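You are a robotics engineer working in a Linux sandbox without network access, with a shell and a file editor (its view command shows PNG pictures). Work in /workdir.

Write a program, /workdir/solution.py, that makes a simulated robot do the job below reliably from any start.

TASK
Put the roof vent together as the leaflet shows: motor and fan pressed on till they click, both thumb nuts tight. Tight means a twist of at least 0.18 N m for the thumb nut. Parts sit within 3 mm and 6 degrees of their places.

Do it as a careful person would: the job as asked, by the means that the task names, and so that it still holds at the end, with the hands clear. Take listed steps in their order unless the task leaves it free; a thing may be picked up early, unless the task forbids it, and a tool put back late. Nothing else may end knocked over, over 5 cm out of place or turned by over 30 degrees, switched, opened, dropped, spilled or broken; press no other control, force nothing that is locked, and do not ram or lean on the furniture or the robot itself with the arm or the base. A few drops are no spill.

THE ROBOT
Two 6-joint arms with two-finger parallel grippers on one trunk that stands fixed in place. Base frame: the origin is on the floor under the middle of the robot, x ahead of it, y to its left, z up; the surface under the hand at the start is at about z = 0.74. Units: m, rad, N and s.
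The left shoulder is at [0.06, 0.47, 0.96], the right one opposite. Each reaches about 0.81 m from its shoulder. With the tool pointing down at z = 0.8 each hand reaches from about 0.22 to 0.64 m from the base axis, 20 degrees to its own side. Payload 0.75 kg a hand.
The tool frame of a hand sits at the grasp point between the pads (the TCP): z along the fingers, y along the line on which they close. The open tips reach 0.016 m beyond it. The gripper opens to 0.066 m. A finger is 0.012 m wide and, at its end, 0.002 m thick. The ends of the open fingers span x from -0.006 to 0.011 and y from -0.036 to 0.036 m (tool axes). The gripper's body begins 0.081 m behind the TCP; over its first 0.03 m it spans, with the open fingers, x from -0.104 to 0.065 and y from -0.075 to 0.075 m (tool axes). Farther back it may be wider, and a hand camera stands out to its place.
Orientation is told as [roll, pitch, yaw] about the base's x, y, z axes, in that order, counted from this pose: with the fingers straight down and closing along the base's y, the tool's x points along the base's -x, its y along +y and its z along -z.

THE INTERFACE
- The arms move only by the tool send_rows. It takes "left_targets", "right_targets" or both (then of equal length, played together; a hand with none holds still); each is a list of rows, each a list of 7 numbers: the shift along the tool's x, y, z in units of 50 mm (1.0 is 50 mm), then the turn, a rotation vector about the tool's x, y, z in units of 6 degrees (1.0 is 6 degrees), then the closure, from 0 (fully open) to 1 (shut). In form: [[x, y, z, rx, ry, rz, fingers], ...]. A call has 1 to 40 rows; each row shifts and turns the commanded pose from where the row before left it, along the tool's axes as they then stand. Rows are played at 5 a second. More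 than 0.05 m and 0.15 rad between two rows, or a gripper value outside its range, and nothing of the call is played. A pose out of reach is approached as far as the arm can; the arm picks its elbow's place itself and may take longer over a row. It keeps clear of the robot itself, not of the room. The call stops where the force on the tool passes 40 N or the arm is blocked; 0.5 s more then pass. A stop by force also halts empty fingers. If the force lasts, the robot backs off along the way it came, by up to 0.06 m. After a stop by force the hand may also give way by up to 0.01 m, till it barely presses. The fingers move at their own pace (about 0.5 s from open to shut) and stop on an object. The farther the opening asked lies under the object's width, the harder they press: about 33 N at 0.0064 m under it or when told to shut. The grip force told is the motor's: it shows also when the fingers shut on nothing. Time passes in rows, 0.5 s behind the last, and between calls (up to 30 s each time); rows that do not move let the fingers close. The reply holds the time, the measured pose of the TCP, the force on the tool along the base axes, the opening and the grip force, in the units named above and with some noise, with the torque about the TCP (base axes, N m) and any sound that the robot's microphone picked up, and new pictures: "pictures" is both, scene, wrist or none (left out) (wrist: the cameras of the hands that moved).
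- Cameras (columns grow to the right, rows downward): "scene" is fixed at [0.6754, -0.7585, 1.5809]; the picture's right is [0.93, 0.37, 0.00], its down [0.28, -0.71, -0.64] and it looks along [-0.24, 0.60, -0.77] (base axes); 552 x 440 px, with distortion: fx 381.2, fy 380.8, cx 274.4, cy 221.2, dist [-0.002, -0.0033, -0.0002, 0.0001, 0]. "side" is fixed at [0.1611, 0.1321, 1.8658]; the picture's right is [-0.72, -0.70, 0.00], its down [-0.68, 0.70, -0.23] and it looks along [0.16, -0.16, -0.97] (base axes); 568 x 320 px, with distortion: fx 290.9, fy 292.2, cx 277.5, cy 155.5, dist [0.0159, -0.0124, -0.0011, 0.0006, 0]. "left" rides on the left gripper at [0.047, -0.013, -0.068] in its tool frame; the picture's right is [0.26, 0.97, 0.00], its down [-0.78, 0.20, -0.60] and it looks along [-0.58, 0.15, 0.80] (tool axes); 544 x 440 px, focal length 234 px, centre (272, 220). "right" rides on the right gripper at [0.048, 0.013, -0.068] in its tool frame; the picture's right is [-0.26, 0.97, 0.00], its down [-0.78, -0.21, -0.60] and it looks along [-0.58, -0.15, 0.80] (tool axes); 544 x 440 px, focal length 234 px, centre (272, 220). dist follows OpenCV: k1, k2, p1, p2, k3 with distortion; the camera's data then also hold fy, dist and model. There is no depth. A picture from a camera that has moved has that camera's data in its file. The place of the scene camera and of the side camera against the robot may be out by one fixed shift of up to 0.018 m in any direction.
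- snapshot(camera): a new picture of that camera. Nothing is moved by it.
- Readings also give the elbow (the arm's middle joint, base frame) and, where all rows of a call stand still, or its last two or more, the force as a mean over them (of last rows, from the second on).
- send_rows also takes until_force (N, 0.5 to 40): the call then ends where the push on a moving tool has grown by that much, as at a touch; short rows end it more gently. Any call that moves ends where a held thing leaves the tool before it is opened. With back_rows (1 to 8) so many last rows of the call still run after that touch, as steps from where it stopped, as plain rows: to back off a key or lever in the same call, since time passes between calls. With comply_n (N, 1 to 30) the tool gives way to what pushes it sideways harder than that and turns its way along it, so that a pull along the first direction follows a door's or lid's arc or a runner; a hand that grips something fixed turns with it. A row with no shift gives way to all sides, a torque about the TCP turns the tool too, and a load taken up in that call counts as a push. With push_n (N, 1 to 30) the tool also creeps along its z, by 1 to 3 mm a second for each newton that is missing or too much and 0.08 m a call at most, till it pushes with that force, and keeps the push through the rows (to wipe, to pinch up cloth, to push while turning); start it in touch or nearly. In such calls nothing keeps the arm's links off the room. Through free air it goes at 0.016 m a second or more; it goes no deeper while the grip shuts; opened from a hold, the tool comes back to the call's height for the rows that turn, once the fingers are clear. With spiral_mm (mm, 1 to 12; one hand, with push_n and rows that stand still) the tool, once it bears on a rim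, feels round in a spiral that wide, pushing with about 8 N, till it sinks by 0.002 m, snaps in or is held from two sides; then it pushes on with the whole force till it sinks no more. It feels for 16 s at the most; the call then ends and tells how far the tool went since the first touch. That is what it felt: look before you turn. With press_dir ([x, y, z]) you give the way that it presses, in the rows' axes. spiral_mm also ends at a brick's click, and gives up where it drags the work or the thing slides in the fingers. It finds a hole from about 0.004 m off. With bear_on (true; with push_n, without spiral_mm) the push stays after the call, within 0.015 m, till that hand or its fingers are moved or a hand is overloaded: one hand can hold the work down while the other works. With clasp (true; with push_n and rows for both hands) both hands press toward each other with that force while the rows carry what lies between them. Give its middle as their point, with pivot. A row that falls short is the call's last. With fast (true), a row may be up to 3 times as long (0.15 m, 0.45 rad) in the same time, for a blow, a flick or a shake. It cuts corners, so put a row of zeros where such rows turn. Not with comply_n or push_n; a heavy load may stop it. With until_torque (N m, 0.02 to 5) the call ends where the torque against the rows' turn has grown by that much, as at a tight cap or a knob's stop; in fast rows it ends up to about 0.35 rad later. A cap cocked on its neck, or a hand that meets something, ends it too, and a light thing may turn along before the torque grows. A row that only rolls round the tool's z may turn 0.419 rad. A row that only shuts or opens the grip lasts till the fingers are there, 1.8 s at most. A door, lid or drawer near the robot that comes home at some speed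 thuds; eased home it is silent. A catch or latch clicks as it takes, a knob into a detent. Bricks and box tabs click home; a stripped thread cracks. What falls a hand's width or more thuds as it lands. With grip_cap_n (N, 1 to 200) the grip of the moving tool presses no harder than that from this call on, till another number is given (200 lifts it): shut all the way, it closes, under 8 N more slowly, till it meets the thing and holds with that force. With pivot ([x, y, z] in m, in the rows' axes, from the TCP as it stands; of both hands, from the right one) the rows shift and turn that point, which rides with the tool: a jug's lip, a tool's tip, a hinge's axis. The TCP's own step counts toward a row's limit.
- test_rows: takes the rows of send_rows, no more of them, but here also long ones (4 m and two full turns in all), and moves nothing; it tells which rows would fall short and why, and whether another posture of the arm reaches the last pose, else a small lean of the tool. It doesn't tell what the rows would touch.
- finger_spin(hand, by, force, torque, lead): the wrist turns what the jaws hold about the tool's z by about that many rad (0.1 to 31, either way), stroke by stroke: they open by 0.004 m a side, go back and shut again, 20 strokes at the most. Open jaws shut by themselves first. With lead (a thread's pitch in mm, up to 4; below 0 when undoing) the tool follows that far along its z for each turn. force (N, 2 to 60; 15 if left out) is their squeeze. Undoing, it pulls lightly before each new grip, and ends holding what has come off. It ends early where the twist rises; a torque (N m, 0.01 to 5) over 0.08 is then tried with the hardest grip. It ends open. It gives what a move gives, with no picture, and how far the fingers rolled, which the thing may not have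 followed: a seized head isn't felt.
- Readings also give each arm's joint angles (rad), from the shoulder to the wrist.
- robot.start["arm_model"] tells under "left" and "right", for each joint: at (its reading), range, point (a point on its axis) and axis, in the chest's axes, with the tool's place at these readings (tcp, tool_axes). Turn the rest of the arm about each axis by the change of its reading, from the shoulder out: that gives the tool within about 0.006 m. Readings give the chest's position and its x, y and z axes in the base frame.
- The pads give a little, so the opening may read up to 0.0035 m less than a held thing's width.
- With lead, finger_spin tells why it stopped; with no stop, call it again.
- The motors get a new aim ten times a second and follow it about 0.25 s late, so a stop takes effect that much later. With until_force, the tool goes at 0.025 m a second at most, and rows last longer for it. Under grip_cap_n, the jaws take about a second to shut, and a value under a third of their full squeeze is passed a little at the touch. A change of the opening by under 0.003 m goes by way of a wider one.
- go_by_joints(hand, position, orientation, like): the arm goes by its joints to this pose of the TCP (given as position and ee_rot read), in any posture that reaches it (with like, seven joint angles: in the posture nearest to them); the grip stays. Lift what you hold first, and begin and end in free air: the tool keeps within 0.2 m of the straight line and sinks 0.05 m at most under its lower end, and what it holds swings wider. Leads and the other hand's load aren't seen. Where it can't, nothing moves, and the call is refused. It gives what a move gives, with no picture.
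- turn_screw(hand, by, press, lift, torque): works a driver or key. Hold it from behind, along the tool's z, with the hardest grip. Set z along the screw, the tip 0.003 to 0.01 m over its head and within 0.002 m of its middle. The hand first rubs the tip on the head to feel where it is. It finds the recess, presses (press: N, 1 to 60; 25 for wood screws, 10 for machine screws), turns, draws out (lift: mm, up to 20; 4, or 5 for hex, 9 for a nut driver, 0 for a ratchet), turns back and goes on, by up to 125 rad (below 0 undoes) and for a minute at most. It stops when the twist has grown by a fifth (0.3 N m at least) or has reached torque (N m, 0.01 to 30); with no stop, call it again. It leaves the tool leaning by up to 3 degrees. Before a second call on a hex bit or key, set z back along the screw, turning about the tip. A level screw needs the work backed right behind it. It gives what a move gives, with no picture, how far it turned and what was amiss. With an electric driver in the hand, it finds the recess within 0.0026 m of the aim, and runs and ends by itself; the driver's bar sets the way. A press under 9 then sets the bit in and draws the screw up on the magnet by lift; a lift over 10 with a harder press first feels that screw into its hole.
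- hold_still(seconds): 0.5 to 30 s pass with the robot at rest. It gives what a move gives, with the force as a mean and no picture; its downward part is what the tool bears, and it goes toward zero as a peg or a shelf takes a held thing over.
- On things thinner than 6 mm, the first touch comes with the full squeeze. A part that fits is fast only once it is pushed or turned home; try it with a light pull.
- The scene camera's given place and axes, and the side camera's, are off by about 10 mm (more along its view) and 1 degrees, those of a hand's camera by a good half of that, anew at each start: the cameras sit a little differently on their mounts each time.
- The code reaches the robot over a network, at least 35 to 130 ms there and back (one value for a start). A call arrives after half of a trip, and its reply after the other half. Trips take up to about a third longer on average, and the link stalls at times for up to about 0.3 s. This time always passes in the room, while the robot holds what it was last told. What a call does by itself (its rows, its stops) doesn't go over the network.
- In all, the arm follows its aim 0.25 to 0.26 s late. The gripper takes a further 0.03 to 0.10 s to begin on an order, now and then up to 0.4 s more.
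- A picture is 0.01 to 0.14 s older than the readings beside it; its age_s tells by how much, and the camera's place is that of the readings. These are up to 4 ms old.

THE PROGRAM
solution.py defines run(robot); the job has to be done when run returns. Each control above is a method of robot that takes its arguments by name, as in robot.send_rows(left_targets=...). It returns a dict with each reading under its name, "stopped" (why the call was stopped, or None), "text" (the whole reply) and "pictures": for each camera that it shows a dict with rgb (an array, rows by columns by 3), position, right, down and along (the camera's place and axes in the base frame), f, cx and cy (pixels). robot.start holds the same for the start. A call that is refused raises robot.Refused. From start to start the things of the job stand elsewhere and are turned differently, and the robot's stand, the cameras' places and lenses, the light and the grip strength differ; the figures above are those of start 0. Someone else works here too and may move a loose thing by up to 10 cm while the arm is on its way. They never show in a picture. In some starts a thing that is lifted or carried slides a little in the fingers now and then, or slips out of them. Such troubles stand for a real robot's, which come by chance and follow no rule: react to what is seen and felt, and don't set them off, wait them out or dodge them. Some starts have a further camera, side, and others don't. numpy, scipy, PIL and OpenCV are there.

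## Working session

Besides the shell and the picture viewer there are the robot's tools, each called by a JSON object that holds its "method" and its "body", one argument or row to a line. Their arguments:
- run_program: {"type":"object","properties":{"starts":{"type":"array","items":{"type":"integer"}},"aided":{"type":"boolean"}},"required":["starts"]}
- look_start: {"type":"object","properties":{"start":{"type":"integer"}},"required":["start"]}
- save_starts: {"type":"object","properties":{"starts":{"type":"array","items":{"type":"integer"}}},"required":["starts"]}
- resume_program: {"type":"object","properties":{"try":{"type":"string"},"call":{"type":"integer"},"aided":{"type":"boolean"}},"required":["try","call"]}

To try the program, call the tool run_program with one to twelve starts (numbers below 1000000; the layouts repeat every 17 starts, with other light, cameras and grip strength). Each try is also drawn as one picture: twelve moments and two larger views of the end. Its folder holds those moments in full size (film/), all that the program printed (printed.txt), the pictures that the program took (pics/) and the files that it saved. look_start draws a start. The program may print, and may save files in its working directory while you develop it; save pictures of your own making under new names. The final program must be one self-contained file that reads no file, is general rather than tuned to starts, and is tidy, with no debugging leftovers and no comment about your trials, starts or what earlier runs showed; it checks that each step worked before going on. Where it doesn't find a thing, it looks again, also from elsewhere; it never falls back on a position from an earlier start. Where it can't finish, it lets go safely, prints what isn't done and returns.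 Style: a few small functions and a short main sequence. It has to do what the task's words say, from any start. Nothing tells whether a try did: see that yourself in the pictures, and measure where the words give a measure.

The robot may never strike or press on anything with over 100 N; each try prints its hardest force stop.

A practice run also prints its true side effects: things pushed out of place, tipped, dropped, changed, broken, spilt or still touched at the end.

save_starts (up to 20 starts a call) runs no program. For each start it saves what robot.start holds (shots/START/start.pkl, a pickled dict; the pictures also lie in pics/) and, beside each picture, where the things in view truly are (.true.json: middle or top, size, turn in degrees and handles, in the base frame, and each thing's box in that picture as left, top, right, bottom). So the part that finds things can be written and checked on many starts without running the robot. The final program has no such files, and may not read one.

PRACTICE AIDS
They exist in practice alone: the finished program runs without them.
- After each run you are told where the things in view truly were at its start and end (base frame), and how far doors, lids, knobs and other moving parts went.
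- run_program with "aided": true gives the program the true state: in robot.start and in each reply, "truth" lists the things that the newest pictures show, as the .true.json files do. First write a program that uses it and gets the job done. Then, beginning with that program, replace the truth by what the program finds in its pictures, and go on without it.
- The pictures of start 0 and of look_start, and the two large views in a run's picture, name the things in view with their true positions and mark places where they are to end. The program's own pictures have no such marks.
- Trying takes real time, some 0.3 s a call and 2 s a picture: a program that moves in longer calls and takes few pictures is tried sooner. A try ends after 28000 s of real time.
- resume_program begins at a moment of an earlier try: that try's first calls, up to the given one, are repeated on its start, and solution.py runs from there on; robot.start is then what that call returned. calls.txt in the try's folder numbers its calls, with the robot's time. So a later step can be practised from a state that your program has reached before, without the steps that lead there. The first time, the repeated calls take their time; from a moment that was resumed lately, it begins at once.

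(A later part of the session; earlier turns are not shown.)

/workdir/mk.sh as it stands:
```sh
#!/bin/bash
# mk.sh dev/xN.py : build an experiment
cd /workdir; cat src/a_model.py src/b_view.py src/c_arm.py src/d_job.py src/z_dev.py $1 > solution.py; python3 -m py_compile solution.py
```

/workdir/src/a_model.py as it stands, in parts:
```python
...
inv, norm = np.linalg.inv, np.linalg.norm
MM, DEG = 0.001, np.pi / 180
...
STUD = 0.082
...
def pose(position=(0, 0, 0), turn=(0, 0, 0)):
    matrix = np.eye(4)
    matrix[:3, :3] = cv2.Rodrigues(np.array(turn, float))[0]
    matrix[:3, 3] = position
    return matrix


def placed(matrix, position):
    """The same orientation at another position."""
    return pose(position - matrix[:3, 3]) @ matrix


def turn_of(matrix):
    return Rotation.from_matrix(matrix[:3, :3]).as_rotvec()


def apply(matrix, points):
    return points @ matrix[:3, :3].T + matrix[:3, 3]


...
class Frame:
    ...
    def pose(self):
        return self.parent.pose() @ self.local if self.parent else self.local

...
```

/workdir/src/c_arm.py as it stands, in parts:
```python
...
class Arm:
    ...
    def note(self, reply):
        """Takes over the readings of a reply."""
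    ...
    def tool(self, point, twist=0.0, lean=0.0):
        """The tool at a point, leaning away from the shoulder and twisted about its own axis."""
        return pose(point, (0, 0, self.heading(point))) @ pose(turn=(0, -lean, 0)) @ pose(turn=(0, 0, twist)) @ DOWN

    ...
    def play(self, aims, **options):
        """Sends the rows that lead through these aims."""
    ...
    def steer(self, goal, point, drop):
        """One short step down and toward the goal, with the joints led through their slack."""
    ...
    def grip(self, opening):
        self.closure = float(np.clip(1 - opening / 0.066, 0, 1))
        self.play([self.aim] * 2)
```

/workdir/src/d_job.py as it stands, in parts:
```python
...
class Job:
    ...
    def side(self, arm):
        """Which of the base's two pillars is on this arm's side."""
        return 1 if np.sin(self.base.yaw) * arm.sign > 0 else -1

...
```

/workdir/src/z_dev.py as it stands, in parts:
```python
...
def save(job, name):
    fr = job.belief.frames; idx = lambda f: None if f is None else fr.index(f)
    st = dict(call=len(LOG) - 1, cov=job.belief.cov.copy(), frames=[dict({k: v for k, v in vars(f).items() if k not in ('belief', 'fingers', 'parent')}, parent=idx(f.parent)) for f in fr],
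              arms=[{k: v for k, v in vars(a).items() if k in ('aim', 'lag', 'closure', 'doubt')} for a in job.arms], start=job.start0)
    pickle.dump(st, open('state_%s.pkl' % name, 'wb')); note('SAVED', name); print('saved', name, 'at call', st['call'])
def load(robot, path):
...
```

View /workdir/view/m.jpg

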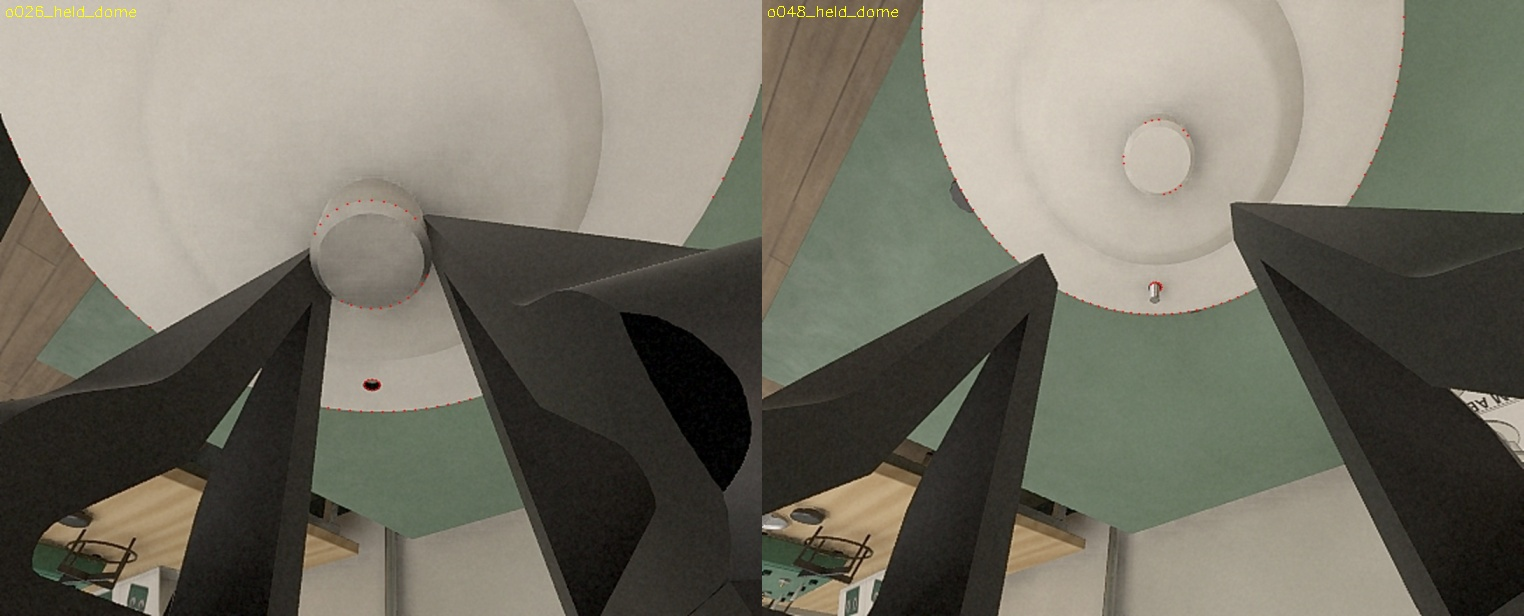

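{"method": "resume_program", "body": {
  "try": "024_start2",
  "call": 436,
  "aided": true
}}

```text
start 2: the program ran to its end; ended at 850 s after 39 calls; force stops 0; side effects: none; picture: runs/025_start2/film.png
truly, at the start (base frame, m): vent base middle [0.474, 0.087, 0.794], turned 84.0 degrees; fly screen middle [0.496, 0.324, 0.749], turned -87.0 degrees; vent dome middle [0.544, -0.27, 0.765], turned 6.0 degrees; spacer middle [0.635, -0.077, 0.76], turned 35.0 degrees; spacer middle [0.339, -0.252, 0.76], turned -79.0 degrees; fan motor middle [0.273, 0.093, 0.76], turned -155.0 degrees; fan middle [0.345, 0.409, 0.753], turned -160.0 degrees; thumb nut middle [0.508, -0.069, 0.747], turned 5.0 degrees; thumb nut middle [0.343, -0.09, 0.747], turned 164.0 degrees
truly, at the end (base frame, m): vent base middle [0.371, -0.002, 0.794], turned 139.0 degrees; fly screen middle [0.371, -0.002, 0.758], turned -124.0 degrees; vent dome middle [0.372, -0.001, 0.845], turned -41.0 degrees; spacer middle [0.309, 0.051, 0.81], turned 62.0 degrees; fan middle [0.37, -0.002, 0.81], turned 158.0 degrees; thumb nut middle [0.508, -0.069, 0.747], turned 5.0 degrees; thumb nut middle [0.433, -0.055, 0.846], turned 166.0 degrees; leaflet middle [0.77, 0.192, 0.873], turned -89.0 degrees
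saved nut at call 31
```

```bash
cd /workdir && grep -v "settle" runs/025_start2/notes.txt | cut -c1-360; ls runs/025_start2/o*
```

```text
#5   sight nut 0.72 [0.5 2.8]
#8   sight nut 0.67 [ 0.3 -0.3]
#10   sight nut 0.65 [0.5 0.1]
#11   width 0.0265
#12   sight nut 0.62 [-0.2 -0.3]
#12   held [-0.9 -0.  22.6] [-0.6  0.1] z -0.6
#15   sight nut 0.56 [ 0. -0.]
#15   sight dome 0.69 [-1.   1.3]
#15   sight base 0.41 [ 0.4 -0.7]
#15   held [-0.9 -0.  22.7] [-0.8 -0.2] z 150.5
#16    down [  2.    0.8 -24.8] [ 0.4 -0.7 -0.4] [1.1, 1.2, 0.7]
#17   sight nut 0.58 [0. 0.]
#17   sight dome 0.62 [-0.4  0.1]
#17   sight base 0.25 [-4.6  4.4]
#17   held [-1.  -0.  22.8] [-1.1  0.1] z 132.2
#18    down [  0.3  -0.7 -22.1] [ 0.3 -0.1  0.1] [2.1, 1.7, 1.3]
#19    down [  0.   -0.4 -20.1] [ 0.4 -0.2  0.1] [-0.8, -0.4, 0.8]
#20    down [ -0.4  -0.8 -17. ] [ 0.5 -0.1 -0.2] [0.0, 0.8, 1.5]
#21    down [  0.1   0.6 -10.3] [ 0.8 -0.1  0.1] [1.6, 0.3, 1.7]
#22   sight nut 0.58 [0.5 0.1]
#22   sight dome 0.69 [0.1 0.4]
#22   sight base 0.2 [-1.1  3.2]
#22   held [-1.  -0.1 22.8] [-1.4  0. ] z 119.1
#23    down [ 0.4  1.  -7. ] [ 0.7 -0.4  0.2] [1.8, 3.4, 0.5]
#24    down [ 0.6 -0.2 -0.1] [ 0.3 -0.3  0.2] [2.7, 2.7, 0.7]
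#25    down [0.5 0.2 2. ] [ 0.2 -0.3  0. ] [2.4, 3.2, 1.4]
#26    down [0.5 0.3 1.9] [ 0.2 -0.4 -0.3] [-0.8, -0.2, -0.5]
#27    down [-0.8 -0.7  2. ] [-0.2 -0.1  0. ] [-0.1, 0.8, 2.5]
#28    down [-1.1  0.2  6.4] [-0.1 -0.  -0.1] [2.0, 2.0, 0.3]
#29    down [-0.9  0.1  8.3] [-0.1 -0.   0.4] [-0.5, -2.4, 2.3]
#30    down [-0.7  0.5  8.7] [-0.1  0.1  0.1] [1.1, 0.6, 9.0]
#31   sight nut 0.61 [0.2 0.3]
#31   sight dome 0.67 [ 0.9 -0.2]
#31   sight base 0.08 [0.4 2.7]
#31   held [-0.9 -0.1 22.9] [-1.7  0.3] z 100.2
#31 [('t base', [0.37, 0.003, 0.794], 138.0, [0.74, 0.849], 0), ('mb nut', [0.508, -0.069, 0.747], 5.0, [0.74, 0.755], 0), ('mb nut', [0.431, -0.052, 0.848], 144.0, [0.841, 0.856], 0)]
#31 SAVED nut
#32 finger_spin fingers rolled: 6.807 | strokes: 7
#32 [0.4324, -0.0513, 0.865] [1.1, 1.3, 0.5] 641.0 0.066
#33   sight dome 0.7 [ 0. -0.]
#33   held [-0.   0.  78.6] [-0.2  0.2] z 78.7
#33 [('t base', [0.37, 0.003, 0.794], 138.0, [0.74, 0.849], 0), ('mb nut', [0.508, -0.069, 0.747], 5.0, [0.74, 0.755], 0), ('mb nut', [0.431, -0.052, 0.847], 76.0, [0.84, 0.855], 0)]
#34 finger_spin fingers rolled: 3.421 | strokes: 4
#34 [0.4405, -0.0591, 0.8535] [-2.1, -4.7, 0.9] 710.4 0.0656
#35   sight dome 0.76 [-1.  -0.3]
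#35   held [-0.3  0.4 78.7] [0.1 0.5] z 78.7
#35 [('t base', [0.369, 0.002, 0.794], 137.0, [0.74, 0.849], 0), ('mb nut', [0.508, -0.069, 0.747], 5.0, [0.74, 0.755], 0), ('mb nut', [0.429, -0.054, 0.847], -114.0, [0.839, 0.854], 0)]
#36 finger_spin fingers rolled: 0.332 | strokes: 3
#36 [0.44, -0.0555, 0.8526] [-2.0, -2.0, 0.2] 776.2 0.066
#37   sight dome 0.68 [ 2.1 -2.9]
#37   held [ 0.2  0.4 78.9] [-1.6  1.3] z 78.9
#37 [('t base', [0.371, 0.0, 0.794], 138.0, [0.74, 0.849], 0), ('mb nut', [0.508, -0.069, 0.747], 5.0, [0.74, 0.755], 0), ('mb nut', [0.432, -0.055, 0.847], -132.0, [0.839, 0.854], 0)]
#38 finger_spin fingers rolled: 1.082 | strokes: 3
#38 [0.4353, -0.056, 0.8595] [4.5, 3.2, 0.3] 848.8 0.066
#39   sight dome 0.6 [3.2 0. ]
#39   held [ 0.6 -0.  78.8] [-1.   1.5] z 78.8
#39 [('t base', [0.371, -0.002, 0.794], 139.0, [0.74, 0.849], 0), ('mb nut', [0.508, -0.069, 0.747], 5.0, [0.74, 0.755], 0), ('mb nut', [0.433, -0.055, 0.846], 166.0, [0.839, 0.854], 0)]
runs/025_start2/o005_pick_nut.jpg
runs/025_start2/o008_pick_nut.jpg
runs/025_start2/o010_pick_nut.jpg
runs/025_start2/o012_held_nut.jpg
runs/025_start2/o015_held_nut.jpg
runs/025_start2/o017_held_nut.jpg
runs/025_start2/o022_held_nut.jpg
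runs/025_start2/o031_held_nut.jpg
runs/025_start2/o033_held_dome.jpg
runs/025_start2/o035_held_dome.jpg
runs/025_start2/o037_held_dome.jpg
runs/025_start2/o039_held_dome.jpg
```

```bash
cd /workdir; cat > dev/x13.py <<'E'
def T(robot, *names): return [(x['name'][-6:], x['centre'], x['yaw'], x['foot_top_z'], x['tilt']) for x in robot.truth if x['name'] in names and x['centre'][2] > .78]
def main(robot):
    job = load(robot, '/workdir/runs/025_start2/state_nut.pkl'); base, dome = job.parts[:2]; arm = job.arms[1]; nut = job.parts[7]; h = arm.hand
    sgn = np.sign(h.axes[5] @ h.tool[:3, 2]); note('sgn', sgn, h.joints)
    def state(tag): note(tag, round(h.joints[5] / DEG, 1), 'lead', round(turn_of(inv(arm.reading) @ arm.aim)[2] / DEG, 1), arm.reply['right_position'], arm.reply['right_force'], arm.reply['right_ft_torque'], h.opening, T(robot, 'thumb nut', 'vent base'))
    def roll(a, rate, **kw):
        n = int(abs(a) / rate) + 1; a0 = arm.aim; return arm.play([a0 @ pose(turn=(0, 0, a * k / n)) for k in range(1, n + 1)], **kw)
    x = job.side(arm) * STUD; z = h.pose()[2, 3]
    for k in range(10):
        ok = True
        while ok and sgn * h.joints[5] < 2.7:
            ok = roll(min(1.5, 2.8 - sgn * h.joints[5]), .2, until_torque=.15); state('fwd')
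        if not ok: break
        arm.grip(.038); roll(-2.8 - sgn * h.joints[5], .4); state('back')
        for _ in range(2): arm.steer(placed(h.pose(), np.r_[apply(base.pose(), np.array([x, 0, 0]))[:2], z]), np.zeros(3), .0005)
        arm.grip(0); state('shut')
    save(job, 'snug')
    for k in range(14):
        roll(1.5 * DEG, .2); state('tight')
E
cat dev/xlib.py dev/x13.py > dev/cur.py; ./mk.sh dev/cur.py
```

```text
(no output)
```

{"method": "resume_program", "body": {
  "try": "025_start2",
  "call": 467,
  "aided": true
}}

```text
start 2: the program ran to its end; ended at 639 s after 42 calls; force stops 0; side effects: rv nut1 is still touched; picture: runs/026_start2/film.png
truly, at the start (base frame, m): vent base middle [0.474, 0.087, 0.794], turned 84.0 degrees; fly screen middle [0.496, 0.324, 0.749], turned -87.0 degrees; vent dome middle [0.544, -0.27, 0.765], turned 6.0 degrees; spacer middle [0.635, -0.077, 0.76], turned 35.0 degrees; spacer middle [0.339, -0.252, 0.76], turned -79.0 degrees; fan motor middle [0.273, 0.093, 0.76], turned -155.0 degrees; fan middle [0.345, 0.409, 0.753], turned -160.0 degrees; thumb nut middle [0.508, -0.069, 0.747], turned 5.0 degrees; thumb nut middle [0.343, -0.09, 0.747], turned 164.0 degrees
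truly, at the end (base frame, m): vent base middle [0.371, 0.002, 0.794], turned 137.0 degrees; vent dome middle [0.371, 0.003, 0.845], turned -43.0 degrees; thumb nut middle [0.508, -0.069, 0.747], turned 5.0 degrees; thumb nut middle [0.431, -0.054, 0.846], turned -156.0 degrees; leaflet middle [0.77, 0.192, 0.873], turned -89.0 degrees
saved snug at call 28
```

```bash
cd /workdir && grep -v "settle" runs/026_start2/notes.txt | sed "s/'t base', //; s/'mb nut', //; s/, \[0.74, 0.849\], 0//" | cut -c1-230
```

```text
#0 sgn 1.0 [ 0.85861866  0.81292343  0.96145172 -0.04526997  1.33832059  0.00821747]
#1 fwd 85.3 lead 0.5 [0.4309, -0.051, 0.8625] [0.5, 0.5, 5.5] [-0.16, 0.1, 0.08] 0.0262 [([0.37, 0.003, 0.794], 138.0), ([0.431, -0.052, 0.848], 58.0, [0.841, 0.856], 0)]
#2 fwd 160.3 lead 0.7 [0.4325, -0.0506, 0.8622] [0.4, -0.3, 0.8] [-0.09, -0.16, 0.1] 0.0262 [([0.37, 0.003, 0.794], 138.0), ([0.431, -0.052, 0.848], -18.0, [0.84, 0.855], 0)]
#4 back -159.2 lead -0.9 [0.4296, -0.0531, 0.8549] [-0.4, -0.2, 0.0] [0.0, 0.05, -0.04] 0.0384 [([0.37, 0.003, 0.794], 138.0), ([0.431, -0.052, 0.848], -18.0, [0.84, 0.855], 0)]
#7 shut -160.1 lead 0.1 [0.4312, -0.052, 0.8542] [-5.3, -6.0, -0.4] [0.04, -0.09, -0.06] 0.0269 [([0.37, 0.003, 0.794], 138.0), ([0.431, -0.052, 0.848], -18.0, [0.84, 0.855], 0)]
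#8 fwd -75.0 lead 1.2 [0.4313, -0.0505, 0.8539] [-0.7, -0.6, 0.9] [-0.06, 0.02, 0.11] 0.0269 [([0.37, 0.003, 0.794], 138.0), ([0.431, -0.052, 0.848], -103.0, [0.84, 0.855], 0)]
#9 fwd 11.1 lead 0.9 [0.4326, -0.052, 0.8538] [-2.4, -1.4, -0.4] [-0.2, -0.07, 0.07] 0.0269 [([0.37, 0.002, 0.794], 138.0), ([0.43, -0.053, 0.847], 171.0, [0.84, 0.855], 0)]
#10 fwd 96.7 lead 1.1 [0.4329, -0.0533, 0.8536] [-1.1, -1.4, 2.3] [-0.17, 0.0, 0.09] 0.0269 [([0.37, 0.002, 0.794], 138.0), ([0.431, -0.053, 0.847], 85.0, [0.84, 0.855], 0)]
#11 fwd 160.5 lead 0.9 [0.4328, -0.0533, 0.8534] [-1.2, -1.8, 2.8] [-0.14, -0.09, 0.05] 0.0269 [([0.371, 0.002, 0.794], 138.0), ([0.432, -0.052, 0.847], 21.0, [0.84, 0.855], 0)]
#13 back -159.4 lead -0.7 [0.4352, -0.0527, 0.8531] [1.5, 1.6, 1.4] [0.01, 0.03, -0.06] 0.0377 [([0.371, 0.002, 0.794], 138.0), ([0.432, -0.053, 0.847], 21.0, [0.84, 0.855], 0)]
#16 shut -159.0 lead 0.0 [0.433, -0.0523, 0.8506] [2.0, 1.5, 0.8] [0.13, 0.06, 0.01] 0.0265 [([0.371, 0.002, 0.794], 138.0), ([0.432, -0.053, 0.847], 21.0, [0.84, 0.855], 0)]
#17 fwd -73.6 lead 0.6 [0.4324, -0.053, 0.8506] [-0.3, -1.0, 1.0] [0.08, -0.16, 0.1] 0.0265 [([0.37, 0.002, 0.794], 138.0), ([0.431, -0.053, 0.847], -64.0, [0.839, 0.854], 0)]
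#18 fwd 12.7 lead 0.3 [0.4326, -0.0534, 0.8505] [2.5, 1.2, 0.4] [-0.15, -0.11, 0.07] 0.0265 [([0.37, 0.001, 0.794], 138.0), ([0.431, -0.054, 0.847], -149.0, [0.839, 0.854], 0)]
#19 fwd 98.2 lead 0.8 [0.4326, -0.0536, 0.8499] [2.5, -0.2, 0.4] [-0.1, 0.0, 0.07] 0.0265 [([0.37, 0.001, 0.794], 138.0), ([0.431, -0.054, 0.846], 126.0, [0.839, 0.854], 0)]
#20 fwd 160.4 lead 0.7 [0.4324, -0.0536, 0.8497] [3.7, 2.7, 4.1] [-0.09, -0.06, 0.08] 0.0265 [([0.37, 0.001, 0.794], 138.0), ([0.431, -0.054, 0.846], 64.0, [0.839, 0.854], 0)]
#22 back -159.1 lead -1.1 [0.4318, -0.0517, 0.8512] [-0.5, -2.0, 0.7] [0.05, -0.01, -0.13] 0.0384 [([0.369, 0.001, 0.794], 137.0), ([0.429, -0.055, 0.846], 63.0, [0.839, 0.854], 0)]
#25 shut -160.1 lead -0.3 [0.4333, -0.0524, 0.8509] [3.5, 3.1, 5.3] [-0.2, -0.07, -0.06] 0.0258 [([0.369, 0.001, 0.794], 137.0), ([0.429, -0.055, 0.846], 64.0, [0.839, 0.854], 0)]
#26 fwd -74.8 lead 0.2 [0.4334, -0.0563, 0.8505] [-3.4, -4.6, 2.9] [-0.01, -0.03, 0.11] 0.0262 [([0.369, 0.002, 0.794], 137.0), ([0.43, -0.054, 0.846], -21.0, [0.838, 0.853], 0)]
#27 fwd 11.0 lead 0.7 [0.431, -0.0542, 0.8506] [0.9, 0.5, 3.6] [-0.26, -0.02, 0.08] 0.0262 [([0.371, 0.002, 0.794], 138.0), ([0.432, -0.052, 0.846], -107.0, [0.838, 0.853], 0)]
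#28 send_rows stopped in row 5 (right hand): the torque grew by the amount asked; the commanded pose is now the measured one
#28 fwd 39.2 lead 0.0 [0.4301, -0.0537, 0.8505] [2.6, 1.2, 4.1] [-0.01, 0.11, -0.26] 0.0262 [([0.372, 0.002, 0.794], 137.0), ([0.432, -0.053, 0.846], -137.0, [0.838, 0.853], 0)]
#28 SAVED snug
#29 tight 38.9 lead 1.8 [0.4301, -0.0537, 0.8505] [0.1, 1.4, 1.6] [0.03, 0.0, 0.08] 0.0262 [([0.372, 0.002, 0.794], 137.0), ([0.432, -0.053, 0.846], -136.0, [0.838, 0.853], 0)]
#30 tight 40.5 lead 1.7 [0.4301, -0.0537, 0.8505] [-0.1, 0.8, 0.5] [0.06, 0.07, 0.12] 0.0262 [([0.372, 0.002, 0.794], 137.0), ([0.432, -0.053, 0.846], -138.0, [0.838, 0.853], 0)]
#31 tight 41.8 lead 1.9 [0.43, -0.0536, 0.8505] [1.7, 1.7, 0.7] [-0.08, 0.08, 0.11] 0.0262 [([0.372, 0.002, 0.794], 137.0), ([0.432, -0.053, 0.846], -139.0, [0.838, 0.853], 0)]
#32 tight 43.3 lead 1.9 [0.43, -0.0535, 0.8505] [0.8, 1.4, 0.3] [0.09, 0.11, 0.16] 0.0262 [([0.372, 0.002, 0.794], 137.0), ([0.432, -0.053, 0.846], -141.0, [0.838, 0.853], 0)]
#33 tight 44.9 lead 1.8 [0.43, -0.0534, 0.8505] [0.6, 0.7, 0.0] [0.1, 0.11, 0.12] 0.0262 [([0.372, 0.002, 0.794], 137.0), ([0.432, -0.053, 0.846], -142.0, [0.838, 0.853], 0)]
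#34 tight 46.5 lead 1.7 [0.43, -0.0533, 0.8505] [0.3, 0.3, -0.8] [0.04, 0.05, 0.15] 0.0262 [([0.372, 0.002, 0.794], 137.0), ([0.432, -0.053, 0.846], -144.0, [0.838, 0.853], 0)]
#35 tight 48.1 lead 1.6 [0.43, -0.0532, 0.8505] [0.8, 0.1, -0.7] [-0.02, 0.06, 0.13] 0.0262 [([0.372, 0.002, 0.794], 137.0), ([0.432, -0.053, 0.846], -145.0, [0.838, 0.853], 0)]
#36 tight 49.4 lead 1.8 [0.4302, -0.0531, 0.8506] [0.4, 0.7, -0.1] [0.0, 0.07, 0.09] 0.0262 [([0.372, 0.002, 0.794], 137.0), ([0.432, -0.053, 0.846], -147.0, [0.838, 0.853], 0)]
#37 tight 51.2 lead 1.6 [0.4301, -0.0531, 0.8506] [1.0, 1.3, -1.1] [-0.12, 0.06, 0.08] 0.0262 [([0.372, 0.002, 0.794], 137.0), ([0.432, -0.053, 0.846], -148.0, [0.838, 0.853], 0)]
#38 tight 52.5 lead 1.7 [0.4301, -0.053, 0.8506] [-0.2, 1.9, -0.1] [-0.2, 0.06, 0.09] 0.0262 [([0.372, 0.002, 0.794], 137.0), ([0.432, -0.053, 0.846], -150.0, [0.838, 0.853], 0)]
#39 tight 54.0 lead 1.8 [0.4301, -0.0529, 0.8506] [1.6, 1.3, 0.0] [-0.16, 0.08, 0.08] 0.0262 [([0.372, 0.002, 0.794], 137.0), ([0.432, -0.053, 0.846], -151.0, [0.838, 0.853], 0)]
#40 tight 55.8 lead 1.5 [0.4301, -0.0528, 0.8506] [0.4, 1.7, 0.4] [-0.14, 0.11, 0.1] 0.0262 [([0.372, 0.002, 0.794], 137.0), ([0.432, -0.053, 0.846], -153.0, [0.838, 0.853], 0)]
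#41 tight 56.9 lead 1.9 [0.4293, -0.0533, 0.8506] [-2.1, -4.1, -2.0] [0.19, -0.13, 0.11] 0.0262 [([0.371, 0.002, 0.795], 137.0), ([0.431, -0.054, 0.846], -154.0, [0.838, 0.853], 0)]
#42 tight 58.6 lead 1.7 [0.4292, -0.0533, 0.8505] [-2.6, -3.0, -2.9] [0.12, -0.02, 0.11] 0.0262 [([0.371, 0.002, 0.794], 137.0), ([0.431, -0.054, 0.846], -156.0, [0.838, 0.853], 0)]
```

```bash
cd /workdir; ls; ls dev src runs | head -120; wc -l src/*.py dev/*.py; cat mk.sh
```

```text
__pycache__
dev
mk.sh
pics
runs
shots
solution.py
src
start0
view
dev:
ba.py
ba2.pkl
ba2.py
ba_T.pkl
cams.pkl
crop.py
cur.py
e1.py
e2.py
e3.py
e4.py
e5.py
e6.py
e7.py
fanfit.py
fing.py
fing2.py
fit0.py
j1.py
j2.py
j3.py
j4.py
k1.py
k2.py
k3.py
k4.py
kin0.py
lib0.py
lib1.py
mont.py
off1.py
off2.py
off3.py
plot.py
poses_007_start2.pkl
poses_007_start7.pkl
poses_007_start9.pkl
rows0.pkl
rows6.pkl
rowsum.py
t1.pkl
t1.py
truepose.py
x1.py
x10.py
x11.py
x12.py
x13.py
x2.py
x3.py
x4.py
x5.py
x6.py
x7.py
x8.py
x9.py
xlib.py

runs:
002_start10
003_start12
004_start12
005_start12
006_start12
007_start2
007_start7
007_start9
008_start0
008_start11
008_start14
008_start2
008_start3
008_start5
008_start6
008_start8
009_start5
010_start5
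011_start5
011_start9
012_start5
013_start2
014_start2
014_start5
015_start2
016_start2
017_start2
018_start2
019_start2
020_start2
021_start2
022_start2
023_start2
024_start2
025_start2
026_start2

src:
a_model.py
b_view.py
c_arm.py
d_job.py
z_dev.py
   256 src/a_model.py
   139 src/b_view.py
   144 src/c_arm.py
   261 src/d_job.py
    57 src/z_dev.py
    65 dev/ba.py
    45 dev/ba2.py
     6 dev/crop.py
    42 dev/cur.py
    38 dev/e1.py
    53 dev/e2.py
    28 dev/e3.py
    20 dev/e4.py
    18 dev/e5.py
    26 dev/e6.py
    14 dev/e7.py
    31 dev/fanfit.py
    23 dev/fing.py
    40 dev/fing2.py
    52 dev/fit0.py
    27 dev/j1.py
    16 dev/j2.py
    10 dev/j3.py
     5 dev/j4.py
    25 dev/k1.py
    13 dev/k2.py
    17 dev/k3.py
    15 dev/k4.py
    15 dev/kin0.py
    37 dev/lib0.py
    58 dev/lib1.py
    15 dev/mont.py
    34 dev/off1.py
    10 dev/off2.py
    26 dev/off3.py
    11 dev/plot.py
     4 dev/rowsum.py
    51 dev/t1.py
    13 dev/truepose.py
    15 dev/x1.py
    14 dev/x10.py
    19 dev/x11.py
    13 dev/x12.py
    19 dev/x13.py
    13 dev/x2.py
    21 dev/x3.py
     4 dev/x4.py
    25 dev/x5.py
    15 dev/x6.py
    18 dev/x7.py
    14 dev/x8.py
    12 dev/x9.py
    23 dev/xlib.py
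  1985 total
#!/bin/bash
# mk.sh dev/xN.py : build an experiment
cd /workdir; cat src/a_model.py src/b_view.py src/c_arm.py src/d_job.py src/z_dev.py $1 > solution.py; python3 -m py_compile solution.py
```

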